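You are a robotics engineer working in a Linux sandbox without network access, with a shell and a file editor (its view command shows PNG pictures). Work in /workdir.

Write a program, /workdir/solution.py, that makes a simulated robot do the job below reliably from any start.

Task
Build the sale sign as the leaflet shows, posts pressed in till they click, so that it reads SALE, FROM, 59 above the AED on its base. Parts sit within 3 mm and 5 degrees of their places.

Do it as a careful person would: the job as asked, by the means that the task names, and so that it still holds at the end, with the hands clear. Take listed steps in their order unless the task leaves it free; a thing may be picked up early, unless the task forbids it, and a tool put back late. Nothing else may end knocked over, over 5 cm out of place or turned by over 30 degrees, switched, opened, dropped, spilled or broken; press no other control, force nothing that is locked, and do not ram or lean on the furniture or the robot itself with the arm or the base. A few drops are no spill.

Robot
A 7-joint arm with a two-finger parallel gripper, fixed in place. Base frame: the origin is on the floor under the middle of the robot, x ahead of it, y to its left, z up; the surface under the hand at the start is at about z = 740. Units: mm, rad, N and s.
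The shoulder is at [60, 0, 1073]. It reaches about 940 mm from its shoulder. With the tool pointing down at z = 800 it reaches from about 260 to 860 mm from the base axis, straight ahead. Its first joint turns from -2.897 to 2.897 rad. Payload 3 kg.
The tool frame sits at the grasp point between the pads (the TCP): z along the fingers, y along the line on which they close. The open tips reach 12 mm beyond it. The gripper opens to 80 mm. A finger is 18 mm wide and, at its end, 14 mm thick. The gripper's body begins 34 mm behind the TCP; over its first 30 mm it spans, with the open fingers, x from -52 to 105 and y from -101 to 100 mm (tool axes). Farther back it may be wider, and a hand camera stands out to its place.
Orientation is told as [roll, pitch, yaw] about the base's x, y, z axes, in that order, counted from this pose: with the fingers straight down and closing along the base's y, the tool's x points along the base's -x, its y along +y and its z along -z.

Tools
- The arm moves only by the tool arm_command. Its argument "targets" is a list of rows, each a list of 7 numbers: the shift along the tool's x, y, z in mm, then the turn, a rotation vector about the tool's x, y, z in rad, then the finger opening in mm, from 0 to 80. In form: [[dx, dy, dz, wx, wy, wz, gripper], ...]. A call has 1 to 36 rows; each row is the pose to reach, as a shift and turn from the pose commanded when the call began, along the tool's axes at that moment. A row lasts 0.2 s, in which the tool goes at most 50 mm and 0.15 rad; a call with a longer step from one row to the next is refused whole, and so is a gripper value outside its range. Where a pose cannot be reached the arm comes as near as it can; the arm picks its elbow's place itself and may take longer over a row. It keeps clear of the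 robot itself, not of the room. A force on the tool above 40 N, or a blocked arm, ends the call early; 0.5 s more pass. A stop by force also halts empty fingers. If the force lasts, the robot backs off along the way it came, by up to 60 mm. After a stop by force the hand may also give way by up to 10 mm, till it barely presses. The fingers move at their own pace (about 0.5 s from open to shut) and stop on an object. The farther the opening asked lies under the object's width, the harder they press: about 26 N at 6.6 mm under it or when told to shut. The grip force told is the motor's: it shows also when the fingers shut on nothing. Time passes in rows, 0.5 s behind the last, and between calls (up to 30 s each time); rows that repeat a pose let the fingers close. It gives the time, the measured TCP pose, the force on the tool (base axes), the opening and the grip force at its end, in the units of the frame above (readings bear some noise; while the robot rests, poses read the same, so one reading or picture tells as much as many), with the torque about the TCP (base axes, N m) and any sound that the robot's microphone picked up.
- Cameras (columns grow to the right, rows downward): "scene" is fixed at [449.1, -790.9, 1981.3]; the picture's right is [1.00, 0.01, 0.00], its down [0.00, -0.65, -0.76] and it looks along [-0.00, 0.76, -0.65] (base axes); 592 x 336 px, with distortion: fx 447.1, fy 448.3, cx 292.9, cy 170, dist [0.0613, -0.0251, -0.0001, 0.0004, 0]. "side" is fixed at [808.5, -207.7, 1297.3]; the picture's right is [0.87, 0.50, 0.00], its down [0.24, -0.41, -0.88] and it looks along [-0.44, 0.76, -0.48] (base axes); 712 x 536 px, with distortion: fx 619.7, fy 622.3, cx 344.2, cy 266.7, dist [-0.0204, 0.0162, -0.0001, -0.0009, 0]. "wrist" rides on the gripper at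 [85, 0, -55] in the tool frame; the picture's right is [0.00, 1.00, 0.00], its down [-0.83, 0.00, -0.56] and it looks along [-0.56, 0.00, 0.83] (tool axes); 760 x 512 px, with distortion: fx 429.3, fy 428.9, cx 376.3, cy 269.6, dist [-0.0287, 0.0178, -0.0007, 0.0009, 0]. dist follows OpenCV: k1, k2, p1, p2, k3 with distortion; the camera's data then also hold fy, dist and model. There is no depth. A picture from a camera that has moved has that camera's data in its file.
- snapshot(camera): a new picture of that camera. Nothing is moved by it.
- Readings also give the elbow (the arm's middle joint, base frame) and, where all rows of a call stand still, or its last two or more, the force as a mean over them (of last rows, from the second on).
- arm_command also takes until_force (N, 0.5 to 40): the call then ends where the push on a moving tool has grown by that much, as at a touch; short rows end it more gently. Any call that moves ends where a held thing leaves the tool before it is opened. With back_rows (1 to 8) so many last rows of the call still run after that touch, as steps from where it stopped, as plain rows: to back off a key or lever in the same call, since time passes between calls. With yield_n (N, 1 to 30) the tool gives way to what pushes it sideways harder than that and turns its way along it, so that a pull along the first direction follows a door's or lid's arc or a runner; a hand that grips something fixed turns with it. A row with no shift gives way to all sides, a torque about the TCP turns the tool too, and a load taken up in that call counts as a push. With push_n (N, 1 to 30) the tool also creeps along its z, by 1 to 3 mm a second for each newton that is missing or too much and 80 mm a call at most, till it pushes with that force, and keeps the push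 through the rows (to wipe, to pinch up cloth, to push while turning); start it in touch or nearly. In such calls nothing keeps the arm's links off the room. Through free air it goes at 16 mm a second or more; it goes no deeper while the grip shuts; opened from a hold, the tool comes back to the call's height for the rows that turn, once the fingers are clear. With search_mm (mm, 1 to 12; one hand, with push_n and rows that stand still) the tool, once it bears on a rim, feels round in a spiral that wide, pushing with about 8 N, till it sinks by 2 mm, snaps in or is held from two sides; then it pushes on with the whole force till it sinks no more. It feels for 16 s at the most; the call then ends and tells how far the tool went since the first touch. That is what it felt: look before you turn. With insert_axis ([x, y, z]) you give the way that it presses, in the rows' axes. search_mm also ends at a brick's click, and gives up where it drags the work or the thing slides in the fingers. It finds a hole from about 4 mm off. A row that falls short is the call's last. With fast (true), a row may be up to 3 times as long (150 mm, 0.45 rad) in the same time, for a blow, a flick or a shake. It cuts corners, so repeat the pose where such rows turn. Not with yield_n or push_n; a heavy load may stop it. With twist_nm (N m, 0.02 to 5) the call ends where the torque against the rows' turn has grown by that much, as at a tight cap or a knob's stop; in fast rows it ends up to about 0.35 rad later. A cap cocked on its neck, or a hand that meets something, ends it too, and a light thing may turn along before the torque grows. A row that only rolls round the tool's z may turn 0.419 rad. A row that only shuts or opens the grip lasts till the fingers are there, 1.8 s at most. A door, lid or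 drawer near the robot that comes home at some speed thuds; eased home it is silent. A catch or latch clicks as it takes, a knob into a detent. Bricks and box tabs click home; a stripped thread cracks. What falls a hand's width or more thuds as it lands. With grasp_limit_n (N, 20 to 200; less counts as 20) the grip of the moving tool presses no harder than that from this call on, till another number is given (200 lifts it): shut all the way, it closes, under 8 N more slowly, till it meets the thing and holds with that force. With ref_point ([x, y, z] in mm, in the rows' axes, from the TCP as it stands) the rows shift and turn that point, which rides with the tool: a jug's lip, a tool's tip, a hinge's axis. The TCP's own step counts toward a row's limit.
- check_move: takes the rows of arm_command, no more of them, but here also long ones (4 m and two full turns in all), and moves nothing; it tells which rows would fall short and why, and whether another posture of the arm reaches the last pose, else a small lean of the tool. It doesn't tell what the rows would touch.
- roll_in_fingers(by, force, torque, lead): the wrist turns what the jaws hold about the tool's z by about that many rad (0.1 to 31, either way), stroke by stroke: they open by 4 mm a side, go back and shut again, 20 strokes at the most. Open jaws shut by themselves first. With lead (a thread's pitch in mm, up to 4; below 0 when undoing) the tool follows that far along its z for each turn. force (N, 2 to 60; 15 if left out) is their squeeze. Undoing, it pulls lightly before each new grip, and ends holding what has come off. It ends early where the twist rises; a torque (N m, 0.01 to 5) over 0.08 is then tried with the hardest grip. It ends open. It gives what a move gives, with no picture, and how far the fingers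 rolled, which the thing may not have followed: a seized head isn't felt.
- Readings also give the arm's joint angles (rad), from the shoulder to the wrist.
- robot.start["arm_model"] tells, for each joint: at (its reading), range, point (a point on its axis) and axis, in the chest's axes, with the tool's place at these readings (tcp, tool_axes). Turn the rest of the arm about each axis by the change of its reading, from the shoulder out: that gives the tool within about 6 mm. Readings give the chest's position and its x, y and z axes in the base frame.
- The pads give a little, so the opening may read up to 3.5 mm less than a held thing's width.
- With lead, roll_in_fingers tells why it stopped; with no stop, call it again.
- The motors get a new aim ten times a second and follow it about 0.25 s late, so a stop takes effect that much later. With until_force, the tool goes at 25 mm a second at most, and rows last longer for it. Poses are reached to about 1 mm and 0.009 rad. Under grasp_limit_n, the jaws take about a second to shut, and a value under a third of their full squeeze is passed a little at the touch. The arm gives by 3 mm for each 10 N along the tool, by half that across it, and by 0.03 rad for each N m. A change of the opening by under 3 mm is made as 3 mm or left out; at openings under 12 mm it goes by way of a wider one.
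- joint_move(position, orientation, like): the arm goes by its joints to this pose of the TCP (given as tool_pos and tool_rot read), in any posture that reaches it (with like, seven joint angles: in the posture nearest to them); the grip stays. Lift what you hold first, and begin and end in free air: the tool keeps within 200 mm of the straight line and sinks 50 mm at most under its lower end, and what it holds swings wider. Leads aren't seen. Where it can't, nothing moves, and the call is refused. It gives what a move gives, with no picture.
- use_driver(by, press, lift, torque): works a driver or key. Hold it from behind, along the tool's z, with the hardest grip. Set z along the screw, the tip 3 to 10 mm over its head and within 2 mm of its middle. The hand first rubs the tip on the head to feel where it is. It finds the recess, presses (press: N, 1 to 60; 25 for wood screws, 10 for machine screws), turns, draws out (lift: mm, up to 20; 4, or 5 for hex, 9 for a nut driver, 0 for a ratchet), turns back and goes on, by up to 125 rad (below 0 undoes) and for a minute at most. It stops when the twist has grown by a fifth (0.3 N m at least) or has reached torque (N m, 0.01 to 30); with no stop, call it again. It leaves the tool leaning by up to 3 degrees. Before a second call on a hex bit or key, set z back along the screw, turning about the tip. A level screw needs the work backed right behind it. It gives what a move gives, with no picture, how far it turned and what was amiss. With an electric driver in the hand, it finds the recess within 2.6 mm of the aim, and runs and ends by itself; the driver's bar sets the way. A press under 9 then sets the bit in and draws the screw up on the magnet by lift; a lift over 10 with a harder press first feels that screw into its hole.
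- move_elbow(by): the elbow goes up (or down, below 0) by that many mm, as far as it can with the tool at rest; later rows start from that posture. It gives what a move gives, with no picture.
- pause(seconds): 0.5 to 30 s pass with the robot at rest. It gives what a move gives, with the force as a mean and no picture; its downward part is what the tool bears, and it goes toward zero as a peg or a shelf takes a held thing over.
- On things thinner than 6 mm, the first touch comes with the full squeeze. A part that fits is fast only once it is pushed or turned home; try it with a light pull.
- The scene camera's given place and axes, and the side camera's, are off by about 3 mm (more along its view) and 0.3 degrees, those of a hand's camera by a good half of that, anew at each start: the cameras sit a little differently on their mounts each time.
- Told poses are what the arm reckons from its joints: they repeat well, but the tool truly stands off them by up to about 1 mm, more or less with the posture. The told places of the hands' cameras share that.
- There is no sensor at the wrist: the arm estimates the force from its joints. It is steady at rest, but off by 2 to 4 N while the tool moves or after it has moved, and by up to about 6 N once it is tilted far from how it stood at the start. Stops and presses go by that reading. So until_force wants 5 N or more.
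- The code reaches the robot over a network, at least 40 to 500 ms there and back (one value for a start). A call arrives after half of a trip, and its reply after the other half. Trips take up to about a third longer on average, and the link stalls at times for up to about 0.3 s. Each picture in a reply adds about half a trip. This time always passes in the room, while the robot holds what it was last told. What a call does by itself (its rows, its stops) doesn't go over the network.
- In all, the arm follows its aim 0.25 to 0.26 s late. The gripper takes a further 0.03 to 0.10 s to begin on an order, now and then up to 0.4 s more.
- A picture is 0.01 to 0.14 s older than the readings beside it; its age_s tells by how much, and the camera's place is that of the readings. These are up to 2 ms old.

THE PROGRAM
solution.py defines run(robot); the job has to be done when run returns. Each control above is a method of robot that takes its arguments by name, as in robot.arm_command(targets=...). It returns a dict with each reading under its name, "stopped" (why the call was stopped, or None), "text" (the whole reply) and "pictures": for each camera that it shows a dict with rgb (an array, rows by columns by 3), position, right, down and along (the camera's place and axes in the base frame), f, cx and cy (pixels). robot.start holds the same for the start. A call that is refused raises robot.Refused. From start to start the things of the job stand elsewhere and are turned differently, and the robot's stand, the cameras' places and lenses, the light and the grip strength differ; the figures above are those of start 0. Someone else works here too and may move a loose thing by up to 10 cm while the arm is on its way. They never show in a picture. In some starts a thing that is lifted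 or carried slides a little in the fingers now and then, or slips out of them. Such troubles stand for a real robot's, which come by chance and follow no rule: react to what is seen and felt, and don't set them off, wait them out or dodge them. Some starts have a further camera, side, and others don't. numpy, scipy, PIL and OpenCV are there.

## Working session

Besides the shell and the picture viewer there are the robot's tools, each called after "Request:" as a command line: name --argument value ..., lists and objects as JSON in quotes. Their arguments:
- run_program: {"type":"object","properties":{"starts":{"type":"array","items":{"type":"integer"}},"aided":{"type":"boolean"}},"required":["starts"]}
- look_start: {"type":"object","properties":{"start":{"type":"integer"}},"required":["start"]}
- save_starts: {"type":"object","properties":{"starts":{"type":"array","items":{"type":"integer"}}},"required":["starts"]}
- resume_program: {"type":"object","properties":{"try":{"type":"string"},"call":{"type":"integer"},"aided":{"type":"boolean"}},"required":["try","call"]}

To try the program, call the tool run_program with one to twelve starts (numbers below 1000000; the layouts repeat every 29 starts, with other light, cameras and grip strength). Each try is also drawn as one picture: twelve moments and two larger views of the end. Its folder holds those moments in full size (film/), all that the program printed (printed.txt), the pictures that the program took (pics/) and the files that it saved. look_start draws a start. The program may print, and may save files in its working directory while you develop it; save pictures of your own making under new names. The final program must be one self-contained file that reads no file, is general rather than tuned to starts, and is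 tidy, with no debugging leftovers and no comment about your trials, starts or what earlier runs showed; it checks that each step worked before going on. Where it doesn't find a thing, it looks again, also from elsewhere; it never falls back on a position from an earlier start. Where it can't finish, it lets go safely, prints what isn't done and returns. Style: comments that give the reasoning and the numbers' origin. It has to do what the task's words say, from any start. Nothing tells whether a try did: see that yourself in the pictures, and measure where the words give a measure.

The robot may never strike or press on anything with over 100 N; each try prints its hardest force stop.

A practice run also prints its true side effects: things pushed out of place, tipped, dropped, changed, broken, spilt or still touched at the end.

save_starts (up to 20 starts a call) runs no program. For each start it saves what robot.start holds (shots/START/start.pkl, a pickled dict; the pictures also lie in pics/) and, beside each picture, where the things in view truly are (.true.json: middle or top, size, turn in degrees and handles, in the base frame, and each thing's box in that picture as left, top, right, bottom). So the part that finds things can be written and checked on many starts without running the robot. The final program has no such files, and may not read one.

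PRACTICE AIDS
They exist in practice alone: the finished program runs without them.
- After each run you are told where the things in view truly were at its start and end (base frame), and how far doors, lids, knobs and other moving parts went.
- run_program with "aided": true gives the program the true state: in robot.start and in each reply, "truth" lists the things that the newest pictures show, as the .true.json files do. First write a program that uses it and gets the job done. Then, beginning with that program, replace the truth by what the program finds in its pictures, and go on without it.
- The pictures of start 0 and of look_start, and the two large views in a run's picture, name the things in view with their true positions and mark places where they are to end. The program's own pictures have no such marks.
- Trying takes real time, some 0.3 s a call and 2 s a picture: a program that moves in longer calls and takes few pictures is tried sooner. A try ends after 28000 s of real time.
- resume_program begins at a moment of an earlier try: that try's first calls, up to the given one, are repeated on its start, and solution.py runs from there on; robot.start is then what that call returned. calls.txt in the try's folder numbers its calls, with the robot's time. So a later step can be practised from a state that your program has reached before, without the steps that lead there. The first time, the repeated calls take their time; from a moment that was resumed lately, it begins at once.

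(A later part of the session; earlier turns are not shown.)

```bash
cd /workdir; cat src/40_scene.py src/50_plan.py
```

```text
# ----------------------------------------------------------------------------
# What is where
# ----------------------------------------------------------------------------

ON_TABLE = (5, 5, 0, 0, 0, 0.05)        # spreads for a thing that stands flat


def on_table_top(x, y):
    """Farther in is the robot's own stand; farther out, nothing could be fetched."""
    return (np.hypot(x, y) > 300) & (np.hypot(x, y) < 1080)


class Scene:
    """The things of the job, as last seen."""

    def __init__(self):
        self.base = Thing("base", BASE, None)
        self.holder = Thing("post holder", HOLDER, None)
        self.rack = Thing("card rack", RACK, None)
        self.bar = Thing("top bar", BAR, None)
        self.posts = [Thing(name, shape, at(x, 0, HOLDER_TOP), self.holder) for name, shape, x in (
            ("first long post", LONG_POST, 0), ("short post", SHORT_POST, -HOLDER_X), ("second long post", LONG_POST, HOLDER_X))]
        self.numbers = [Thing("number card", NUMBER, at(x, SLOTS[2], RACK_FLOOR), self.rack) for x in (-85, 0, 85)]
        self.strips = [Thing(name, shape, at(10, y, RACK_FLOOR), self.rack)
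                       for name, shape, y in (("FROM", FROM, SLOTS[0]), ("SALE", SALE, SLOTS[1]))]
        self.parts = self.posts + self.numbers + self.strips
        self.leaflet = None

    def things(self, but=()):
        """All that has been found."""
        every = [self.base, self.holder, self.rack, self.bar, self.leaflet] + self.parts
        return [t for t in every if t and t not in but and (t.on or t).local is not None]

    def contents(self, thing):
        return [t for t in self.things() if t.on is thing]

    @contextlib.contextmanager
    def supposing(self):
        """Things may be moved about in thought; afterwards all are back."""
        kept = [(thing, thing.on, thing.local, thing.held) for thing in self.things()]
        try:
            yield
        finally:
            for thing, *state in kept:
                thing.on, thing.local, thing.held = state

    def refine(self, views, thing, reach, step):
        """Fits a thing that stands on the table; gives the share of its edges that were met."""
        things, turn_step = self.things(), step / thing.shape.high[0]
        changes = flat_changes(reach, step, (reach // step + 1) // 2 * turn_step, turn_step)
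        search_edges(views, thing, changes, things, cost=0.002 * norm(changes[:, :2], axis=1), blur=0.6 + 0.3 * step)
        # What is pressed into the base shows its place too; in holder and rack the parts have play.
        group = [thing] + [t for t in self.posts if t.on is thing is self.base]
        share, count = fit_edges(views, group, ON_TABLE, things)
        return share if count > 30 else 0.0

    def refine_part(self, views, part):
        """Fits a part that stands in the holder or the rack; a card may lean and lie anywhere along its slot."""
        things = self.things()
        if part in self.posts:
            return fit_edges(views, [part], (0.5, 0.5, 0.5, 0.01, 0.01, 0.02), things)
        lean = np.arange(-0.09, 0.091, 0.7 / part.shape.high[2])
        changes = grid(np.arange(-8, 8.1, 1), (-0.7, 0, 0.7), [0], lean, [0], [0])
        search_edges(views, part, changes, things, cost=0.002 * abs(changes[:, 0]))
        return fit_edges(views, [part], (2, 0.7, 0.3, 0.02, 0, 0.01), things)

    def locate(self, views, thing, allowed=on_table_top):
        """Looks for a thing by its colour and size, then by its edges. Tells whether it is found."""
        before, contents = thing.local, [t for t in self.parts if t.on is thing]
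        plan = colour_map(views, "black" if thing in (self.base, self.bar) else "wood", 11, self.things(but=[thing] + contents))
        best = (0.0, before)
        for score, T in find_patches(plan, *thing.shape.high[:2], allowed):
            if before is not None:      # it may have been moved, but will not have been turned round
                turns = [np.pi * (abs(yaw_of(inv(before) @ T)) > np.pi / 2)]
            else:
                turns = (0, np.pi) if contents else (0,)
            ways = []
            for turn in turns:
                thing.T = T @ at(yaw=turn)
                share = self.refine(views, thing, 16, 2)
                with self.supposing():
                    standing = [fit_edges(views, [t], (2, 2, 0, 0, 0, 0), self.things())[0] for t in contents[:5]]
                ways.append((share + np.mean(standing or [0]), share, thing.T))
            _, share, T = max(ways, key=lambda way: way[0])
            best = max(best, (score * share, T), key=lambda b: b[0])
        thing.local = best[1] if best[0] > 0.3 else before
        log("locate", thing.name, best[0])  #DBG
        return best[0] > 0.3

    def face_base(self, views):
        """Turns the base's frame so that the red label with the AED is on its -y side. Tells whether that was seen."""
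        label = grid(np.linspace(-70, 40, 23), [-20.2], [19, 23, 27])
        seen = []
        for _ in range(2):
            seen.append(colour_share(views, self.base, label, "red", self.things()))
            self.base.T = self.base.T @ at(yaw=np.pi)
        log("label", seen)  #DBG
        if seen[1][0] > seen[0][0]:
            self.base.T = self.base.T @ at(yaw=np.pi)
        return max(seen)[0] > 0.3 and min(seen)[0] < 0.15

    def read_numbers(self, views):
        """Names the cards by the two upper side strokes: 5 has the left one, 3 the right one, 9 both."""
        names = {(True, False): "5", (False, True): "3", (True, True): "9"}
        for card in self.numbers:
            fit_edges(views, [card], (3, 0.5, 0, 0.02, 0, 0), self.things())
            strokes = []
            for side in (-1, 1):
                rows = [colour_share(views, card, grid(side * np.linspace(6, 26, 21), [-1.6], [z]), "red", self.things())
                        for z in (60, 63, 66)]
                strokes.append(min(1 - red if count else 0 for red, count in rows))
            log("digit", strokes, card.local[:3, 3])  #DBG
            card.name = names.get(tuple(bool(stroke > 0.15) for stroke in strokes), "unread card")
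        return {"5", "9"} <= {card.name for card in self.numbers}


# ----------------------------------------------------------------------------
# Where the arm can go
# ----------------------------------------------------------------------------

# The hand in the tool frame, from its description and from pictures of it.
HAND = skin([box(21, 103, (-34, -66)), box(29, 103, (-66, -105)), box(38, 95, (-105, -150)),   # body
             box((-53, -28), 35, (-40, -80)),                           # the box on its back
             box((72, 110), 15, (-46, -84)), box((28, 85), 8, (-66, -100))], 8)     # camera and stalk
TABLE_TOP = Thing("table", Shape([box(1, 1, 1)]), at(z=TABLE))
TABLE_TOP.shape.hull = np.array([box(2000, 2000, (-300, 0))])
FAR = 50.0      # more room than this makes no difference


def distance(points, things):
    """From each point to the nearest of the things; below 0 inside one."""
    flat = points.reshape(-1, 3)
    nearest = np.full(len(flat), 2 * FAR + 20)
    for thing in things:
        p = carry(inv(thing.T), flat)
        hull = thing.shape.hull
        near = np.nonzero(((p > hull[:, 0].min(0) - nearest.max()) & (p < hull[:, 1].max(0) + nearest.max())).all(1))[0]
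        for low, high in hull:
            beyond = np.maximum(low - p[near], p[near] - high)
            nearest[near] = np.minimum(nearest[near], norm(np.maximum(beyond, 0), axis=1) + np.minimum(beyond.max(1), 0))
    return nearest.reshape(points.shape[:-1])


def room(poses, points, things):
    """For each pose, the least distance of points that ride with it from the things."""
    poses = np.array(poses)
    return distance(points @ poses[:, :3, :3].transpose(0, 2, 1) + poses[:, None, :3, 3], things).min(1)


def hand_room(poses, opening, things):
    """Room left once the hand is given 4 mm and the fingers, which have to come close, 1 mm."""
    things = things + [TABLE_TOP]
    return np.minimum(room(poses, HAND, things) - 4, room(poses, skin(finger_boxes(opening), 6), things) - 1)


def line(A, B, step=20.0):
    """Poses from A to B, both included."""
    change = untwist(inv(A) @ B)
    count = int(max(norm(change[:3]), norm(change[3:]) * 150) / step) + 2
    return [A @ twist(change * share) for share in np.linspace(0, 1, count)]


class Kinematics:
    """The arm as robot.start["arm_model"] describes it, for many postures at once."""

    def __init__(self, start):
        model = start["arm_model"]
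        chest = pose(start["chest position"], np.array(start["chest axes"]).T)
        self.zero = np.array(model["at"])
        self.low, self.high = np.array(model["range"]).T + [[0.05], [-0.05]]
        self.low[3] = 0.72          # the elbow is straight at 0.47; stopping here costs 6 mm of reach
        self.point = carry(chest, model["point"])
        self.axis = np.array(model["axis"]) @ chest[:3, :3].T
        self.axis /= norm(self.axis, axis=1, keepdims=True)
        self.cross = np.cross(np.eye(3)[None], self.axis[:, None])
        self.tool = chest @ pose(model["tcp"], np.array(model["tool_axes"]).T)
        self.shoulder = self.point[1]
        # Balls (link, middle, radius) round elbow, forearm and wrist. The forearm bulges to one side.
        elbow, wrist, tcp = self.point[3], self.point[4], self.tool[:3, 3]
        hinge, forearm, side, back = self.axis[3], self.axis[4], self.axis[5], -self.tool[:3, 2]
        head = tcp + back * ((wrist - tcp) @ back)
        balls = ([(3, elbow + hinge * s, 62) for s in (-55, 0, 55)]
                 + [(4, wrist - forearm * s, 60) for s in (220, 270, 320)]
                 + [(4, wrist - forearm * s + side * out, r) for s, out, r in ((180, 45, 50), (140, 70, 40), (100, 80, 38), (55, 85, 42))]
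                 + [(4, wrist + side * s, 52) for s in (-20, 15, 50, 85)]
                 + [(5, (wrist + head) / 2, 52)] + [(5, head + back * s, 50) for s in (-25, 10, 45)]
                 + [(6, tcp + back * s, 48) for s in (125, 150)])
        self.ball_link, self.ball_middle, self.ball_radius = (np.array(column) for column in zip(*balls))

    def links(self, q):
        """How each link has moved since the start: (postures, 7, 4, 4)."""
        turn = (np.atleast_2d(q) - self.zero)[..., None, None]
        R = np.eye(3) + np.sin(turn) * self.cross + (1 - np.cos(turn)) * (self.cross @ self.cross)
        T = np.zeros(R.shape[:2] + (4, 4))
        T[..., :3, :3], T[..., 3, 3] = R, 1
        T[..., :3, 3] = self.point - (R @ self.point[..., None])[..., 0]
        for j in range(1, 7):
            T[:, j] = T[:, j - 1] @ T[:, j]
        return T

    def forward(self, q):
        return self.links(q)[:, 6] @ self.tool

    def balls(self, q):
        L = self.links(q)[:, self.ball_link]
        return (L[..., :3, :3] @ self.ball_middle[..., None])[..., 0] + L[..., :3, 3]

    def room(self, q, things):
        """Room left once the arm is given 10 mm."""
        return (distance(self.balls(q), things + [TABLE_TOP]) - self.ball_radius).min(1) - 10

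    def solve(self, goal, seeds):
        """The least change of each seed that reaches the goal, and which of them do."""
        q = np.clip(np.atleast_2d(seeds), self.low, self.high)
        for _ in range(25):
            L = self.links(q)
            T = L[:, 6] @ self.tool
            turn = Rotation.from_matrix(goal[:3, :3] @ T[:, :3, :3].transpose(0, 2, 1)).as_rotvec()
            miss = np.c_[(goal[:3, 3] - T[:, :3, 3]) / 300, turn]       # 300 mm weigh as 1 rad
            good = norm(miss, axis=1) < 1e-3
            if good.all():
                break
            axis = (L[..., :3, :3] @ self.axis[..., None])[..., 0]
            point = (L[..., :3, :3] @ self.point[..., None])[..., 0] + L[..., :3, 3]
            J = np.concatenate([np.cross(axis, T[:, None, :3, 3] - point) / 300, axis], 2)
            for _ in range(2):      # the second time without the joints that push on their limits
                step = (J @ np.linalg.solve(J.transpose(0, 2, 1) @ J + 3e-4 * np.eye(6), miss[..., None]))[..., 0]
                J = J * ~(((q <= self.low) & (step < 0)) | ((q >= self.high) & (step > 0)))[..., None]
            q = np.clip(q + step * np.minimum(1, 0.4 / (abs(step).max(1, keepdims=True) + 1e-9)), self.low, self.high)
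        return q, good

    def within_reach(self, T):
        """A quick test: shoulder to wrist is 713 mm at most, and the wrist lies 207 behind and 88 beside the TCP."""
        p = carry(inv(T), self.shoulder)
        return np.hypot(np.hypot(p[0], p[1]) - 88, p[2] + 207) < 713

    def seeds(self, T):
        """Postures with the elbow above, swung more or less to either side."""
        x, y = T[:2, 3] - self.shoulder[:2]
        bearing, stretch = np.arctan2(y, x), np.clip(np.hypot(x, y) / 800, 0.5, 1)
        roll = bearing - yaw_of(T @ pose(axes=FINGERS_DOWN))
        seeds = []
        for swing in (0, -0.4, 0.4, -0.8, 0.8, -1.3, 1.3):
            last = wrap(roll + swing * 0.3 + 0.785) - 0.785
            seeds.append([bearing - swing * 0.6, 2 * stretch - 1.1, swing, 3.9 - 2.9 * stretch, -swing * 0.5, 1.0, last])
        return np.array(seeds)

    def follow(self, poses, things, seeds=None):
        """The best postures along these poses, with their cost; None if out of reach or in collision."""
        if not all(self.within_reach(T) for T in poses):
            return None
        q = self.seeds(poses[0]) if seeds is None else np.atleast_2d(seeds)
        path = np.zeros((len(q), 0, 7))
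        for T in poses:
            q, good = self.solve(T, q)
            q, path = q[good], np.concatenate([path, q[:, None]], 1)[good]
            if not len(q):
                return None
        free = self.room(path.reshape(-1, 7), things).reshape(len(q), -1).min(1)
        slack = np.minimum(path - self.low, self.high - path).min((1, 2))
        cost = abs(q[:, 2]) + 0.06 * np.maximum(30 - free, 0) + 6 * np.maximum(0.2 - slack, 0) + 1e3 * (free < 0)
        return (cost.min(), path[cost.argmin()]) if cost.min() < 1e3 else None

    def route(self, q_from, q_to, opening, things, load):
        """A free way between two postures: straight up, over by the joints, straight down.

        Gives the postures of the joint moves; the first lies above q_from and the last above q_to.
        `load` are the points, in the tool frame, of what the hand holds.
        """
        def spare(q):
            poses = self.forward(q)
            free = np.minimum(hand_room(poses, opening, things), self.room(q, things))
            return free if load is None else np.minimum(free, room(poses, load, things + [TABLE_TOP]) - 4)

        def rungs(q):
            T, found = self.forward(q)[0], [q]
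            for height in range(25, 330, 25):
                q, good = self.solve(raised(T, height), q)
                if not good[0]:
                    break
                found.append(q[0])
            free = spare(np.array(found))
            blocked = np.cumsum(free < min(free[0], 0) - 2) > 0
            return [q for q, f, b in zip(found, free, blocked) if f > 10 and not b]

        def free_between(a, b):
            q = np.linspace(a, b, int(abs(b - a) @ (40, 40, 25, 25, 15, 15, 8)) + 2)
            return all(spare(q[k::4]).min() > 10 for k in (2, 0, 1, 3) if k < len(q))

        ups, downs = rungs(np.array(q_from)), rungs(np.array(q_to))
        for i, j in sorted(itertools.product(range(0, len(ups)), range(0, len(downs))), key=sum):
            if (i % 2 == 0 or i == len(ups) - 1) and (j % 2 == 0 or j == len(downs) - 1) and free_between(ups[i], downs[j]):
                return [ups[i], downs[j]]
        # Far out the arm cannot go high, so draw in towards the robot on the way.
        for up, down in zip(ups[-1:] + ups[:1], downs[-1:] + downs[:1]) if ups and downs else ():
            for lean, bend in ((-0.1, 1.5), (-0.3, 1.7), (-0.6, 2.0), (0.1, 1.9)):
                a, b = ([q[0] + 0.7 * q[2], lean, 0, bend, 0, np.pi - bend + lean, q[6]] for q in (up, down))
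                for way in ([up, (np.array(a) + b) / 2, down], [up, a, down], [up, b, down], [up, a, b, down]):
                    way = np.array(way)
                    if all(free_between(p, q) for p, q in zip(way, way[1:])):
                        return list(way)
        return None
```

```bash
cd /workdir; cat src/60_steps.py src/70_arm.py dev/dbg.py dev/load.py dev/show.py build.sh
```

```text
# ----------------------------------------------------------------------------
# How each part may be taken and put in
# ----------------------------------------------------------------------------

@dataclasses.dataclass(eq=False)
class Step:
    """One part and its place. Poses of the place are in the frame of the base."""
    part: Thing
    places: list        # the poses that would do
    grips: list         # (cost, tool pose in the part's frame)
    opening: float      # of the fingers, to come and to go
    entry: float        # how far above its place the part begins to go in
    slide: float = 0.0  # how much of that way it may slide by itself


@dataclasses.dataclass
class Stroke:
    """A straight way down: where it begins and ends, and the posture at its beginning."""
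    cost: float
    top: np.ndarray
    end: np.ndarray
    posture: np.ndarray


TILTS = (0, -0.15, 0.15, -0.3, 0.3)     # in the plane of the pads: gains reach or room


def grips_at(height, offsets, tilts=TILTS):
    """Grips from above, either way round. An offset is towards the camera, which then sees that end."""
    return sorted(((abs(tilt) * 8 + cost, at(yaw=flip) @ hand_pose(-offset, 0, height, pitch=tilt))
                   for offset, cost in offsets for tilt in tilts for flip in (0, np.pi)), key=lambda grip: grip[0])


def post_step(post, sockets):
    # 13 mm below the top, the pads lie fully on the post and the pin stays 8 mm off the hand's body.
    return Step(post, [at(x, 0, BASE_TOP, yaw) for x in sockets for yaw in (0, np.pi)],
                grips_at(post.shape.boxes[0, 1, 2] - 13, [(0, 0)]), opening=36, entry=TENON)


def card_step(card, x, z):
    # The hand cannot follow a card all the way down between the posts. It is let go
    # once both its edges run at least 16 mm deep in their grooves.
    number = card.shape is NUMBER
    offsets = [(0, 0), (4, 0.05), (-4, 0.05), (15, 0.5)] if number else [(15, 0), (0, 0.1), (36, 0.2), (57, 0.6), (-57, 2.5)]
    return Step(card, [at(x, 0, BASE_TOP + z)], grips_at(card.shape.high[2] - 7, offsets), opening=22,
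                entry=LONG - z, slide=(SHORT if number else LONG - z) - 16)


def bar_step(bar):
    # The tips stay 3 mm above the table.
    return Step(bar, [at(0, 0, BASE_TOP + LONG, yaw) for yaw in (0, np.pi)],
                grips_at(15, [(28, 0), (50, 0.6), (70, 1.2), (-40, 2.5)]), opening=44, entry=PIN)


class Planner:
    def __init__(self, kinematics, scene):
        self.kinematics, self.scene = kinematics, scene

    def stroke(self, top, end, opening, things):
        if not (self.kinematics.within_reach(top) and self.kinematics.within_reach(end)):
            return None
        poses = line(top, end, 25)
        free = hand_room(poses, opening, things).min()
        found = free >= 0 and self.kinematics.follow(poses, things)
        return Stroke(found[0] + 0.1 * max(5 - free, 0), top, end, found[1][0]) if found else None

    def descent(self, thing, grip, opening, short=0):
        """Down to a grip (or so far short of it), from where the tips are 15 mm above all that stands beside it."""
        end = raised(thing.T @ grip, short)
        neighbours = self.scene.contents(thing.on or thing) + [thing]
        height = max(carry(t.T, t.shape.skin)[:, 2].max() for t in neighbours) + 27
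        return self.stroke(raised(end, max(height - end[2, 3], 40)), end, opening, self.scene.things())

    def insertion(self, step, place, grip):
        """From 15 mm above the entry down to where the part is let go."""
        home, things = self.scene.base.T @ place @ grip, self.scene.things(but=[step.part])
        top = raised(home, step.entry + 15)
        if not self.kinematics.within_reach(top):
            return None
        slides = np.arange(0, step.slide + 1, 4.0)[::-1]
        free = np.minimum.accumulate(hand_room([raised(home, s) for s in slides], step.opening, things))
        if free[0] < 0:
            return None
        slide = slides[free >= min(free[0], 2)].min()
        stroke = self.stroke(top, raised(home, slide), step.opening, things)
        if stroke:
            stroke.cost += slide / 60
        return stroke

    def transfer(self, step, thorough=True):
        """The best way to do a step: (grip, descent, place, insertion), or None."""
        best, found = np.inf, None
        for cost, grip in step.grips:
            if cost > best - 0.3 or (found and not thorough):
                break
            descent = self.descent(step.part, grip, step.opening)
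            for place in step.places if descent else ():
                insertion = self.insertion(step, place, grip)
                if insertion and cost + descent.cost + insertion.cost < best:
                    best, found = cost + descent.cost + insertion.cost, (grip, descent, place, insertion)
        return found

    def possible(self, steps):
        """Whether these steps could be done in turn."""
        if not steps:
            return True
        step, base = steps[0], self.scene.base
        taken = [t.local[:3, 3] for t in self.scene.contents(base)]
        for spot in {tuple(p[:3, 3]) for p in step.places if all(norm(p[:3, 3] - t) > 10 for t in taken)}:
            places = [p for p in step.places if tuple(p[:3, 3]) == spot]
            if self.transfer(dataclasses.replace(step, places=places), thorough=False):
                with self.scene.supposing():
                    step.part.on, step.part.local = base, places[0]
                    if self.possible(steps[1:]):
                        return True
        return False

    def roomy(self, step, limit):
        """Whether a grip that costs less than the limit would do, with 10 mm of reach to spare: a slide is not exact."""
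        spot = step.part.T[:2, 3] - self.kinematics.shoulder[:2]
        farther = at(*spot * 10 / norm(spot)) @ step.part.T
        grips = [(cost, grip) for cost, grip in step.grips if cost < limit and self.kinematics.within_reach(farther @ grip)]
        return self.transfer(dataclasses.replace(step, grips=grips), thorough=False) is not None

    def handles(self, thing):
        """Where a thing can be taken hold of to slide it: (grip, opening, pressed from above)."""
        def grips(xs, y, height, opening):
            return [(hand_pose(x, y, height, flip), opening, False) for x in xs for flip in (0, np.pi)]

        scene = self.scene
        if thing is scene.rack:     # by its front rails, the hand's body just above the strips
            return grips((10, -35, 55), SLOTS[0], RAIL_TOP + 7, 38)
        if thing is scene.base:
            return grips((0, -41, 41), 0, BASE_TOP - 4, 60)
        if thing is scene.holder:
            return grips((0, -30, -60, 30, 60), 0, HOLDER_TOP - 3, 58)
        # A bar that lies beyond all grips is drawn in under the two fingertips, the hand leaning.
        tips = [(hand_pose(0, 0, 16, yaw, lean) @ at(9 * np.sign(lean), 0, -12), 60, True)
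                for lean in (0.25, -0.25, 0.4, -0.4, 0.55, -0.55, 0.7) for yaw in (-np.pi / 2, np.pi / 2)]
        return grips((0, -40, 40, -75, 75), 0, 15, 44) + tips

    def slide(self, thing, descent, opening, goal):
        """Whether the hand can take the thing from that descent to the goal, and rise there."""
        others = self.scene.things(but=[thing] + self.scene.contents(thing))
        poses = [T @ inv(thing.T) @ descent.end for T in line(thing.T, goal)]
        poses.append(raised(poses[-1], 30))
        return (hand_room(poses, opening, others).min() >= 0
                and self.kinematics.follow(line(descent.top, descent.end, 40) + poses, others, descent.posture) is not None)

    def shift(self, thing, good, goals=None):
        """The least slide of a thing after which good() holds: (descent, opening, pressed, goal), or None."""
        scene, shoulder = self.scene, self.kinematics.shoulder[:2]
        if goals is None:
            turn, step = (0.3, 18) if thing is scene.bar else (0.2, 14)
            changes = grid(np.arange(-12, 13) * step, np.arange(-12, 13) * step, np.arange(-2, 3) * turn)
            changes = changes[np.argsort(norm(changes * (1, 1, 160), axis=1))][1:]
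            goals = [at(x, y) @ thing.T @ at(yaw=yaw) for x, y, yaw in changes if np.hypot(x, y) <= 12 * step]
            goals = [T for T in goals if norm(T[:2, 3] - shoulder) < norm(thing.T[:2, 3] - shoulder) + 1]
        moving = [thing] + scene.contents(thing)
        points = np.vstack([carry(inv(thing.T) @ t.T, t.shape.skin[::3]) for t in moving])
        others, handles = scene.things(but=moving), None
        need = min(10, room([thing.T], points, others)[0] - 1)
        for goal in goals:
            if room([goal], points, others)[0] < need:
                continue
            with scene.supposing():
                thing.T = goal
                useful = good()
            if not useful or room(line(thing.T, goal, 10), points, others).min() < need:
                continue
            if handles is None:
                handles = [(self.descent(thing, grip, opening, 3 * pressed), opening, pressed)
                           for grip, opening, pressed in self.handles(thing)]
                handles = [handle for handle in handles if handle[0]]
            if not handles:
                break
            for descent, opening, pressed in handles:
                if self.slide(thing, descent, opening, goal):
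                    return descent, opening, pressed, goal
        return None

    def viewpoint(self, point, bearings, slants, distances, opening):
        """A free pose from which the camera looks at the point; the earlier of each choice is preferred."""
        things = self.scene.things()
        for (i, bearing), (j, slant), (k, far) in sorted(
                itertools.product(*map(enumerate, (bearings, slants, distances))), key=lambda c: sum(n for n, _ in c)):
            T = hand_pose(0, 0, 0, bearing, CAMERA_SLANT - slant)
            T[:3, 3] = point - carry(T @ CAMERA, [0, -0.1 * far, far])      # a little above the fingers in the picture
            if self.kinematics.within_reach(T) and hand_room([T], opening, things)[0] > 20:
                found = self.kinematics.follow([T], things)
                if found and found[0] < 2:
                    return T, found[1][0]
        return None


# ----------------------------------------------------------------------------
# Moving
# ----------------------------------------------------------------------------

class Trouble(Exception):
    """Something did not go as planned; the step may be tried again."""


class Arm:
    """The robot's controls, in terms of tool poses."""

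    def __init__(self, robot):
        self.robot, self.grip, self.clicks = robot, 80.0, 0
        self.note(robot.start)
        self.aim = self.T

    def note(self, reply):
        self.T = pose(reply["tool_pos"], Rotation.from_euler("xyz", reply["tool_rot"]).as_matrix() @ FINGERS_DOWN)
        self.q, self.opening = np.array(reply["joint angles"]), reply["opening"]
        self.force, self.stopped = np.array(reply["contact_force"]), reply["stopped"]
        heard = [line for line in reply["text"].splitlines() if line.startswith("heard")]
        self.clicks += any("snap" in line or "click" in line for line in heard)
        if self.stopped:        # the robot then takes the pose that it has as the commanded one
            self.aim = self.T
        odd(reply)  #DBG

    def move(self, goal, step=30.0, **options):
        """Straight to a pose. Tells whether the move ran to its end."""
        while True:
            change = untwist(inv(self.aim) @ goal)
            count = int(max(norm(change[:3]) / step, norm(change[3:]) / 0.1)) + 1
            rows = [[*(change * (i + 1) / count).tolist(), self.grip] for i in range(min(count, 36))]
            self.aim = self.aim @ twist(rows[-1][:6])
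            self.note(self.robot.arm_command(targets=rows, **options))
            if self.stopped or count <= 36:
                return not self.stopped

    def lower(self, depth, force, step=3.0):
        """Down (or up) till a touch with this force. Tells whether there was one."""
        return not self.move(raised(self.aim, -depth), step, until_force=force)

    def jump(self, goal, posture):
        """To a pose by the joints."""
        turn = Rotation.from_matrix(goal[:3, :3] @ FINGERS_DOWN).as_euler("xyz")
        try:
            reply = self.robot.joint_move(position=goal[:3, 3].tolist(), orientation=turn.tolist(), like=posture.tolist())
        except self.robot.Refused as refusal:
            raise Trouble(f"a move was refused ({refusal})") from refusal
        self.aim = goal
        self.note(reply)
        return not self.stopped

    def jaws(self, opening):
        if opening != self.grip:
            self.grip = float(opening)
            self.note(self.robot.arm_command(targets=[[0, 0, 0, 0, 0, 0, self.grip]]))

    def rest(self):
        self.note(self.robot.pause(seconds=0.5))

    def picture(self):
        return self.robot.snapshot(camera="wrist")["pictures"]["wrist"]


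import pickle as _pk, time as _time
np.set_printoptions(precision=2, suppress=True, linewidth=200)
_LOG=[]; _KEPT=[]; _STATE={'t':0,'truth':None}
def _fmt(a):
    if isinstance(a,(float,np.floating)): return '%.2f'%a
    if isinstance(a,np.ndarray): return '['+' '.join('%.1f'%x if abs(x)>=10 else '%.2f'%x for x in a.ravel())+']'
    if isinstance(a,(list,tuple)): return '('+' '.join(_fmt(x) for x in a)+')'
    return str(a)
def log(*a): _LOG.append('%5.0f #%d '%(_STATE['t'],len(_KEPT)-1)+' '.join(_fmt(x) for x in a))
def odd(r):
    _STATE['t']=r['time_s']
    extra=[l for l in r['text'].split('\n') if l.split(':')[0] not in ('time_s','tool_pos','tool_rot','contact_force','torque','opening','finger_force','joint angles','elbow','chest position','chest axes','mean force','stops so far') and not l.startswith('joints allow') and 'changed by as much' not in l and l.strip()]
    if extra: log('  !!',extra)
def _picture(self):
    r=self.robot.snapshot(camera='wrist'); _STATE['truth']=r.get('truth'); return r['pictures']['wrist']
Arm.picture=_picture
def keep(job,view):
    p=dict(view.lens); p['rgb']=cv2.imencode('.png',p['rgb'])[1]
    S=job.scene; every=[S.base,S.holder,S.rack,S.bar]+S.parts
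    _KEPT.append(dict(pic=p,opening=view.opening,mount=view.mount,q=job.arm.q,T=job.arm.T,truth=_STATE['truth'],t=_STATE['t'],leaflet=S.leaflet and (S.leaflet.shape.boxes,S.leaflet.T),
        state=[(t.name,None if t.on is None else every.index(t.on),t.local,t.held) for t in every]))
def compare(job):
    T=_STATE['truth']
    if not T: return
    for t in (T if isinstance(T,list) else T['things']):
        for n,th in (('sign base',job.scene.base),('post holder',job.scene.holder),('card rack',job.scene.rack),('black top bar',job.scene.bar)):
            if t['name']==n and not th.held and th.local is not None: log('truth',n,th.T[:2,3]-t['centre'][:2],np.degrees(wrap(yaw_of(th.T)-np.radians(t['yaw']))))
def finish():
    open('log.txt','w').write('\n'.join(_LOG)+'\n'); _pk.dump(_KEPT,open('kept.pkl','wb'))
from common import *
import time
for f in sorted(glob.glob('/workdir/src/*.py')): exec(compile(open(f).read(),f,'exec'))
def true_pose(T,name,k=0):
    t=[t for t in T if t['name']==name][k]; return at(*t['centre'][:2],TABLE,np.radians(t['yaw']))
def true_fixtures(T):
    return dict(base=true_pose(T,'sign base'),bar=true_pose(T,'black top bar'),holder=true_pose(T,'short post')@at(60),rack=true_pose(T,'red word strip')@at(-10,62.5))
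def err(A,B,sym=False):
    d=inv(A)@B; y=np.degrees(yaw_of(d))
    if sym: y=(y+90)%180-90
    return np.r_[d[:2,3],y].round(1)
def draw(view,items,things,scale=1):
    im=cv2.resize(view.lens['rgb'][:,:,::-1],None,fx=scale,fy=scale,interpolation=cv2.INTER_CUBIC)
    for t in items:
        i,p,w=outline(view,t,things)
        if len(i)==0: continue
        f,n,wt=nearest_edges(view,p,w,2); e=abs(((f-p)*n).sum(1))
        for a,b,c in zip(p,wt,e): cv2.circle(im,tuple(((a+.5)*scale-.5).round().astype(int).tolist()),1,(255,0,0) if b<.1 else (0,255,0) if c<1 else (0,0,255),-1)
    return im
def log(*a): print(*a) if VERBOSE else None
VERBOSE=False
def odd(r): pass
def keep(*a): pass
def compare(*a): pass
def rundir(r,s): return glob.glob(f'/workdir/runs/{r:03d}_start{s}')[0]
_K={}
def kept(r,s):
    if (r,s) not in _K: _K[r,s]=pickle.load(open(rundir(r,s)+'/kept.pkl','rb'))
    return _K[r,s]
def restore(k):
    p=dict(k['pic']); p['rgb']=cv2.imdecode(p['rgb'],1); v=View(p,k['opening'],k['mount']); S=Scene(); every=[S.base,S.holder,S.rack,S.bar]+S.parts
    for t,(n,on,local,held) in zip(every,k['state']): t.name,t.on,t.local,t.held=n,None if on is None else every[on],local,held
    if k['leaflet']: S.leaflet=Thing('leaflet',Shape(k['leaflet'][0],step=50),k['leaflet'][1])
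    return v,S
from load import *
r,s=int(sys.argv[1]),int(sys.argv[2]); idx=eval(sys.argv[3]); K=kept(r,s); ims=[]
for i in idx:
    v,S=restore(K[i]); ims.append(draw(v,S.things(but=[S.leaflet]) if len(sys.argv)<7 else [],S.things(),2 if len(sys.argv)>5 and int(sys.argv[5])>760 else 1))
sheet(ims,'/workdir/v/sheet.png',int(sys.argv[4]) if len(sys.argv)>4 else 3,int(sys.argv[5]) if len(sys.argv)>5 else 520,list(idx))
#!/bin/bash
cd /workdir
if [ "$1" = final ]; then cat src/*.py | grep -v '#DBG' > solution.py; else cat src/*.py dev/dbg.py $1 > solution.py; fi
python -m py_compile solution.py && wc -l solution.py
```

```bash
cd /workdir; cat src/80_job.py
```

```text
# ----------------------------------------------------------------------------
# The job
# ----------------------------------------------------------------------------

class Job:
    def __init__(self, robot):
        self.arm, self.scene = Arm(robot), Scene()
        self.kinematics = Kinematics(robot.start)
        self.planner = Planner(self.kinematics, self.scene)
        self.mount = np.eye(4)
        self.load = None        # the part in the hand
        self.homes = {}         # where things stood before they were slid

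    # ---- getting about

    def look(self):
        view = View(self.arm.picture(), self.arm.opening, self.mount)
        keep(self, view)  #DBG
        return view

    def standing(self):
        return self.scene.things(but=[self.load])

    def went(self, arrived):
        """Checks a move through free air."""
        if self.load and self.arm.opening < 1.2:
            raise Trouble(f"the {self.load.name} slipped out of the fingers")
        if not arrived:
            raise Trouble(f"a move ended early ({self.arm.stopped})")

    def travel(self, goal, posture):
        arm, forward = self.arm, self.kinematics.forward
        load = carry(self.load.T, self.load.shape.skin) if self.load else None
        way = self.kinematics.route(arm.q, posture, max(arm.grip, arm.opening), self.standing(), load)
        if way is None:
            raise Trouble("there is no free way")
        log("way", len(way), [round(forward(q)[0][2, 3]) for q in way], posture)  #DBG
        rise = forward(way[0])[0][2, 3] - arm.T[2, 3]
        if rise > 10:
            self.went(arm.move(raised(arm.aim, rise)))
        for start, end in zip(way, way[1:]):
            # In short pieces a joint move keeps to the way that was checked.
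            pieces = int(abs(end - start)[:6].max() / 0.9) + 1
            for q in np.linspace(start, end, pieces + 1)[1:]:
                T = forward(q)[0]
                self.went(arm.jump(raised(goal, T[2, 3] - goal[2, 3]) if np.allclose(q, way[-1]) else T, q))
        if arm.aim[2, 3] - goal[2, 3] > 2:
            self.went(arm.move(goal, 15, until_force=15))
        else:
            arm.rest()

    def view_of(self, point, bearings, slants, distances):
        """A picture of a point from the first of these bearings that can be had, or None."""
        spot = self.planner.viewpoint(np.array(point), bearings, slants, distances, self.arm.grip)
        if spot is None:
            return None
        self.travel(*spot)
        return self.look()

    def bearing(self, point):
        return np.arctan2(*(point[:2] - self.kinematics.shoulder[:2])[::-1])

    def overview(self, bearing, radius=440, height=550):
        """From high above; that is clear of all things, found or not."""
        T = at(*self.kinematics.shoulder[:2], yaw=bearing) @ hand_pose(radius, 0, TABLE + height, pitch=-0.05)
        self.travel(T, self.kinematics.follow([T], [])[1][0])
        return self.look()

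    # ---- finding things

    def survey(self):
        scene, views = self.scene, [self.look()]
        self.went(self.arm.move(raised(self.arm.aim, 100)))
        things = [scene.base, scene.rack, scene.holder, scene.bar]
        for bearings, radius, height in (((1.35, 0.95, 0.55, 0.15, -0.25), 440, 550), ((-0.7, 0.35, 0.75, 1.15, 1.7), 560, 480)):
            views += [self.overview(bearing, radius, height) for bearing in bearings]
            scene.leaflet = find_leaflet(views)
            missing = [thing for thing in things if thing.local is None and not scene.locate(views, thing)]
            if scene.leaflet and not missing:
                break
        if missing:
            raise Trouble("cannot find the " + ", ".join(thing.name for thing in missing))
        views += self.calibrate()
        for view in views:
            view.mount = self.mount
        for thing in things[1:]:
            share = scene.refine(views, thing, 8, 1.5)
            log("refined", thing.name, share)  #DBG
        compare(self)  #DBG

    def calibrate(self):
        """Views of the base from all round show how the camera truly sits on the hand, and which side is the front."""
        scene, base = self.scene, self.scene.base
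        middle, views = carry(base.T, [0, 0, 20]), []
        sides = yaw_of(base.T) + np.pi / 2 * np.arange(4)
        for side in sorted(sides, key=lambda b: wrap(b - self.bearing(middle) - 0.785)):
            views.append(self.view_of(middle, side + np.array([0, 0.3, -0.3, 0.6, -0.6]), (0.5, 0.35, 0.2), (290, 330, 250, 380)))
        views = [view for view in views if view]
        for view in views:
            view.mount = self.mount
        scene.refine(views, base, 8, 2)
        share, _ = fit_edges(views, [base], ON_TABLE, scene.things(), (8, 6, 4, 3, 2, 2), (2, 2, 2, 0.004, 0.004, 0.004))
        self.mount = views[0].mount
        log("mount", len(views), share, untwist(self.mount) * (1, 1, 1, 1e3, 1e3, 1e3))  #DBG
        if share < 0.45 or not scene.face_base(views):
            raise Trouble("cannot make out the base")
        return views

    def read_cards(self):
        rack, views = self.scene.rack, []
        for turn in (0, 0.4, -0.4):
            bearings = yaw_of(rack.T) + np.pi / 2 + turn + np.array([0, 0.25, -0.25, 0.5, -0.5])
            view = self.view_of(carry(rack.T, [0, 40, 50]), bearings, (0.85, 0.7), (330, 400, 470))
            if view:
                self.check(view, rack)
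                if self.scene.read_numbers([view]):
                    return
        raise Trouble("cannot read the number cards")

    def check(self, view, thing):
        """Measures a standing thing anew. Tells whether it still stands about where it did."""
        before = thing.T
        share = self.scene.refine([view], thing, 4, 1)
        change = untwist(inv(before) @ thing.T)
        log("check", thing.name, share, change[[0, 1, 5]] * (1, 1, 100))  #DBG
        if share > 0.45:
            return True
        thing.T = before
        return False

    # ---- sliding things within reach

    def slide(self, thing, plan):
        descent, opening, pressed, goal = plan
        arm = self.arm
        self.homes.setdefault(thing, thing.T)
        log("slide", thing.name, untwist(inv(thing.T) @ goal), pressed)  #DBG
        arm.jaws(opening)
        self.travel(descent.top, descent.posture)
        handle = inv(thing.T) @ descent.end
        if not self.check(self.look(), thing):
            raise Trouble(f"the {thing.name} is not where it was")
        if not arm.move(thing.T @ handle, 8, until_force=10):
            raise Trouble(f"the hand met something at the {thing.name}")
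        if pressed:
            arm.lower(12, 7)
            log("pressed", arm.T[:3, 3], arm.force)  #DBG
            arm.move(raised(arm.aim, -2.5), 3)
            log("pressed", arm.T[:3, 3], arm.force)  #DBG
        else:
            arm.jaws(0)
        arm.move(goal @ inv(thing.T) @ arm.aim, 6)
        log("slid", arm.T[:3, 3], arm.force, arm.opening)  #DBG
        thing.T = goal
        arm.jaws(opening)
        self.went(arm.move(raised(arm.aim, 30)))
        self.find_again(thing)

    def find_again(self, thing):
        """Looks for a thing near where it was, from one side after the other."""
        middle, views = thing.T[:3, 3], []
        for turn in (0, 0.7, -0.7):
            view = self.view_of(middle, self.bearing(middle) + turn + np.array([0, 0.3, -0.3]), (0.35, 0.5), (480, 420, 540))
            views += [view] if view else []
            if views and self.scene.locate(views, thing, lambda x, y: np.hypot(x - middle[0], y - middle[1]) < 160):
                log("found again", thing.name, thing.T[:3, 3] - middle)  #DBG
                return
        raise Trouble(f"cannot find the {thing.name}")

    def make_room(self, thing, good, neighbours=()):
        """Slides a thing till good() holds; if it is hemmed in, one of the neighbours gives way first."""
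        planner = self.planner
        plan = planner.shift(thing, good)
        for other in () if plan else neighbours:
            with self.scene.supposing():
                other.local = None
                ideal = planner.shift(thing, good)
            aside = ideal and planner.shift(other, lambda: planner.shift(thing, good, [ideal[-1]]))
            if aside:
                self.slide(other, aside)
                plan = planner.shift(thing, good)
                break
        if plan:
            self.slide(thing, plan)
        return plan is not None

    def all_roomy(self, steps, after=()):
        """Whether these steps would be easy to do in turn, once those others are done."""
        with self.scene.supposing():
            for step in [*after, *steps]:
                if step in steps and not self.planner.roomy(step, 2.4 if step.part is self.scene.bar else 0.7):
                    return False
                step.part.on, step.part.local = self.scene.base, self.free_places(step)[0]
        return True

    def free_places(self, step):
        taken = [t.local[:3, 3] for t in self.scene.contents(self.scene.base) if t is not step.part]
        return [place for place in step.places if all(norm(place[:3, 3] - spot) > 10 for spot in taken)]

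    # ---- taking and placing

    def take(self, step, grip, descent):
        arm, part = self.arm, step.part
        arm.jaws(step.opening)
        self.travel(descent.top, descent.posture)
        view = self.look()
        if not self.check(view, part.on or part):
            raise Trouble(f"the {(part.on or part).name} is not where it was")
        if part.on:
            before = part.T  #DBG
            share, count = self.scene.refine_part([view], part)
            log("part", share, count, untwist(inv(before) @ part.T) * (1, 1, 1, 1e3, 1e3, 1e3))  #DBG
        if not arm.move(self.upright(part) @ grip, 8, until_force=10):
            raise Trouble(f"the hand met something at the {part.name}")
        view = self.look()
        arm.jaws(0)
        width = 2 * part.shape.high[1]
        if not width - 1.8 < arm.opening < width + 1.5:
            raise Trouble(f"the fingers missed the {part.name}")
        # Shutting sets the part square between the pads.
        seen = untwist(inv(view.hand) @ part.T @ grip)
        log("grasp off", seen * (1, 1, 1, 1e3, 1e3, 1e3), arm.opening)  #DBG
        part.on, part.held, part.local = None, True, twist(seen * (1, 0, 1, 0, 1, 0)) @ inv(grip)
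        self.load = part
        self.went(not arm.lower(-35, 15, 5))
        self.measure_load(self.look())

    def upright(self, part):
        """A part that leans in its slot comes upright in the grip."""
        return at(*part.T[:3, 3], yaw_of(part.T))

    def measure_load(self, view):
        part = self.load
        before = part.T
        share, count = fit_edges([view], [part], (1, 0.7, 1, 0.006, 0.01, 0.01), [part], (5, 3, 2, 2))
        log("load", share, count, untwist(part.T @ inv(before)) * (1, 1, 1, 1e3, 1e3, 1e3), "tip", part.T[:3, 3] - before[:3, 3])  #DBG

    def put(self, step, place, insertion):
        arm, part, base = self.arm, step.part, self.scene.base
        slide = insertion.end[2, 3] - (insertion.top[2, 3] - step.entry - 15)
        self.travel(insertion.top, insertion.posture)
        for height in (9, 5, 2):
            view = self.look()
            if not self.check(view, base):
                raise Trouble("the base is not where it was")
            self.measure_load(view)
            goal = raised(base.T @ place, step.entry + height)
            off = untwist(inv(goal) @ view.hand @ part.T)
            log("off", off * (1, 1, 1, 1e3, 1e3, 1e3))  #DBG
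            self.went(arm.move(arm.aim @ inv(view.hand) @ goal @ inv(part.T), 3, until_force=8))
        view = self.look()  #DBG
        log("off", untwist(inv(goal) @ view.hand @ part.T) * (1, 1, 1, 1e3, 1e3, 1e3))  #DBG

        def height():
            return (inv(base.T @ place) @ arm.T @ part.T)[2, 3]

        arm.clicks = 0
        touched = arm.lower(height() - slide + (3 if slide == 0 else 0), 8, 3)
        log("down", touched, height(), slide)  #DBG
        if height() > slide + 4:
            raise Trouble(f"the {part.name} did not go in")
        if step.entry in (TENON, PIN):
            for force in (20, 28, 35) if step.entry == TENON else (12, 20):
                touched = arm.lower(16, force, 1.5)
                log("press", force, touched, height(), arm.clicks)  #DBG
                if arm.clicks:
                    break
        arm.jaws(step.opening)
        part.held, part.on, part.local, self.load = False, base, place, None
        self.went(arm.move(raised(arm.aim, max(TABLE + BASE_TOP + LONG + PIN + 30 - arm.aim[2, 3], 30))))
        self.verify(step, place)

    def verify(self, step, place):
        base, part = self.scene.base, step.part
        sides = yaw_of(base.T) + np.array([np.pi / 2, -np.pi / 2])
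        sides = sorted(sides, key=lambda side: abs(wrap(side - self.bearing(base.T[:3, 3]))))
        view = self.view_of(carry(base.T, [0, 0, 120]), [side + turn for turn in (0, 0.35, -0.35, 0.7, -0.7) for side in sides],
                            (0.9, 0.75, 0.6), (370, 430))
        if view is None:
            log("no view")  #DBG
            return
        self.check(view, base)
        with self.scene.supposing():
            share, count = fit_edges([view], [part], (1, 0.2, 2, 0.003, 0.005, 0.003), self.scene.things())
            log("verify", part.name, share, count, untwist(inv(place) @ part.local) * (1, 1, 1, 1e3, 1e3, 1e3))  #DBG

    def do(self, step, later):
        scene, planner, part = self.scene, self.planner, step.part
        log("==", part.name)  #DBG
        for _ in range(4):
            places = self.free_places(step)
            if part is scene.posts[0]:      # the short post must still be able to go in beside it
                places = [place for place in places if self.leaves_room(part, place, later[:2])] or places
            plan = planner.transfer(dataclasses.replace(step, places=places))
            if plan:
                break
            carrier = part.on or part
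            steps = [step] + [s for s in later if s.part.on is carrier]
            if not self.make_room(carrier, lambda: self.all_roomy(steps), [t for t in (scene.holder, scene.rack, scene.bar) if t is not carrier]):
                raise Trouble(f"the {part.name} is out of reach")
        grip, descent, place, insertion = plan
        log("plan", grip[:3, 3], grip[:3, 2], place[:3, 3], descent.cost, insertion.cost)  #DBG
        self.take(step, grip, descent)
        self.put(step, place, insertion)

    def leaves_room(self, part, place, steps):
        with self.scene.supposing():
            part.on, part.local = self.scene.base, place
            return self.planner.possible(steps)

    def placeable(self, steps):
        """Whether each part could be put in with a plain grip, wherever it comes from."""
        with self.scene.supposing():
            for step in steps:
                places = self.free_places(step)
                if not any(self.planner.insertion(step, place, grip) for place in places for cost, grip in step.grips if cost < 0.7):
                    return False
                step.part.on, step.part.local = self.scene.base, places[0]
        return True

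    def build(self):
        scene = self.scene
        self.survey()
        self.read_cards()
        five, nine = (next(card for card in scene.numbers if card.name == name) for name in "59")
        outer = (-POST_X, POST_X)
        steps = [post_step(scene.posts[0], outer), post_step(scene.posts[1], [0]), post_step(scene.posts[2], outer),
                 card_step(five, -POST_X / 2, 0), card_step(nine, POST_X / 2, 0),
                 card_step(scene.strips[0], 0, 100), card_step(scene.strips[1], 0, 140), bar_step(scene.bar)]

        def base_good():
            with scene.supposing():
                spot = scene.base.T[:2, 3] - self.kinematics.shoulder[:2]
                scene.base.T = at(*spot * 8 / norm(spot)) @ scene.base.T
                return self.placeable(steps)

        if not self.placeable(steps):
            self.make_room(scene.base, base_good, [scene.bar])
        if not self.all_roomy(steps[-1:], steps[:-1]):
            self.make_room(scene.bar, lambda: self.all_roomy(steps[-1:], steps[:-1]))
        for i, step in enumerate(steps):
            self.do(step, steps[i + 1:])
        compare(self)  #DBG


def run(robot):
    job = Job(robot)
    try:
        job.build()
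    except Trouble as trouble:
        print("Not done:", trouble)
        job.look()  #DBG
    finally:  #DBG
        finish()  #DBG
```

```bash
cd /workdir; tail -60 runs/010_start0/log.txt; python dev/show.py 10 4 "[46,48,49,50]" 2 760; ls runs/010_start4; tail -8 runs/010_start4/calls.txt
```

```text
  320 #56 off [-1.70 0.54 9.11 3.81 0.29 4.31]
  322 #57 check base 0.90 [0.02 0.15 -0.05]
  322 #57 load 0.81 102 [0.22 -0.04 -0.71 -3.72 -2.61 3.78] tip [0.14 0.02 -0.75]
  322 #57 off [-0.04 0.43 5.00 0.82 -7.67 1.30]
  324 #58 check base 0.91 [0.03 -0.40 -0.13]
  324 #58 load 0.78 101 [-0.01 0.12 -0.06 -7.27 -1.30 -2.74] tip [-0.05 0.38 -0.08]
  324 #58 off [0.20 0.12 2.67 8.58 4.15 -3.19]
  325 #59 off [0.35 0.04 0.19 -1.68 -5.10 5.11]
  330 #59 down False 32.18 32.00
  332 #59 way 2 (1009 1092) [0.55 -0.09 0.01 2.11 0.31 1.22 -1.98]
  338 #60 check base 0.78 [-0.47 0.77 -0.06]
  338 #60 verify FROM 0.78 140 [0.00 -0.06 -1.27 -2.17 -2.56 0.70]
  338 #60 == SALE
  338 #60 plan [57.0 -0.00 43.0] [0.00 0.00 -1.00] [0.00 0.00 174.0] 0.29 0.02
  338 #60 way 2 (1092 925) [1.36 0.79 -0.32 1.44 0.28 0.96 -1.88]
  343 #61 check card rack 0.70 [-0.03 -0.12 -0.06]
  343 #61 part 0.98 211 [-1.24 -1.01 -0.05 -6.24 -0.00 -0.18]
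  349 #62 grasp off [0.13 -0.93 0.44 -5.80 3.45 1.79] 2.70
  351 #63 load 1.00 59 [-0.03 -0.36 -0.15 0.44 -5.40 -3.73] tip [-0.27 -0.17 -0.46]
  351 #63 way 2 (827 1149) [0.97 0.09 0.00 2.09 0.00 0.97 -3.01]
  360 #64 check base 0.83 [0.53 -0.14 0.05]
  360 #64 load 0.73 59 [0.27 0.14 -0.65 -7.83 2.40 0.87] tip [0.37 0.43 -0.51]
  360 #64 off [-0.73 -0.13 6.44 -5.90 0.35 2.08]
  362 #65 check base 0.81 [-0.21 -0.24 0.10]
  362 #65 load 0.95 59 [0.27 -0.11 -0.26 2.47 -2.03 0.09] tip [0.18 -0.23 -0.38]
  362 #65 off [-0.02 -0.57 4.01 -3.62 3.05 1.12]
  364 #66 check base 0.83 [0.21 0.07 -0.11]
  364 #66 load 0.61 59 [0.16 -0.02 -0.13 2.28 -0.08 -2.41] tip [0.15 0.02 -0.13]
  364 #66 off [0.22 0.56 3.54 4.88 -4.05 4.35]
  365 #67 off [-0.48 0.35 -0.11 0.26 0.59 -2.73]
  370 #67 down False 1.22 0.00
  373 #67 way 2 (1009 1092) [0.55 -0.09 0.01 2.11 0.31 1.22 -1.98]
  376 #68 check base 0.78 [-0.22 0.14 -0.05]
  376 #68 verify SALE 1.00 140 [-0.00 -0.05 -0.62 -1.15 2.49 -0.65]
  376 #68 == top bar
  376 #68 plan [28.0 -0.00 15.0] [0.00 0.00 -1.00] [0.00 0.00 226.0] 0.44 0.00
  378 #68 way 2 (1093 795) [0.38 0.28 0.26 2.64 -0.29 0.25 1.11]
  385 #69 check top bar 0.95 [0.67 0.35 0.05]
  390 #70 grasp off [-0.25 1.13 0.06 1.16 0.67 1.34] 21.60
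  392 #71 load 0.89 64 [-0.10 -0.40 -0.08 0.64 -7.72 -6.70] tip [-0.22 -0.22 -0.30]
  392 #71 way 2 (990 1009) [0.98 0.02 0.00 2.21 0.00 0.91 -3.00]
  403 #72 check base 0.98 [0.06 -0.20 0.42]
  403 #72 load 0.91 64 [0.04 0.02 -0.12 0.15 -1.74 0.76] tip [0.01 -0.01 -0.17]
  403 #72 off [-1.41 -0.09 6.26 2.96 10.3 3.25]
  405 #73 check base 0.95 [0.05 -0.17 0.12]
  405 #73 load 0.91 64 [-0.01 -0.00 -0.02 -0.15 -0.52 0.03] tip [-0.01 -0.00 -0.03]
  405 #73 off [0.27 0.62 4.40 2.04 -1.57 1.46]
  406 #74 check base 0.99 [0.01 -0.01 -0.09]
  406 #74 load 0.93 64 [-0.00 0.01 -0.01 -0.41 -0.11 -0.17] tip [-0.00 0.02 -0.01]
  406 #74 off [-0.28 -0.17 2.32 1.64 -1.40 2.74]
  407 #75 off [-0.07 0.30 0.58 -4.60 3.62 -6.81]
  410 #75 down False 0.48 0.00
  412 #75 press 12 True 0.30 0
  414 #75 press 20 True 0.30 0
  416 #75 way 2 (1011 1092) [0.55 -0.09 0.01 2.11 0.31 1.22 -1.98]
  419 #76 check base 0.81 [-0.42 0.35 -0.34]
  419 #76 verify top bar 1.00 219 [0.76 0.01 -0.45 0.27 2.66 -0.67]
  419 #76 truth sign base [-0.48 -0.93] 0.16
  419 #76 truth black top bar [-1.48 -1.93] -179.84
  419 #76 truth post holder [-0.65 -0.23] 0.15
calls.txt
film
film.png
kept.pkl
log.txt
pics
printed.txt
solution.py
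154 266.1 s arm_command
155 266.2 s snapshot
156 267.6 s arm_command
157 267.9 s snapshot
158 269.2 s arm_command
159 269.4 s snapshot
160 277.3 s arm_command
161 277.5 s snapshot
```

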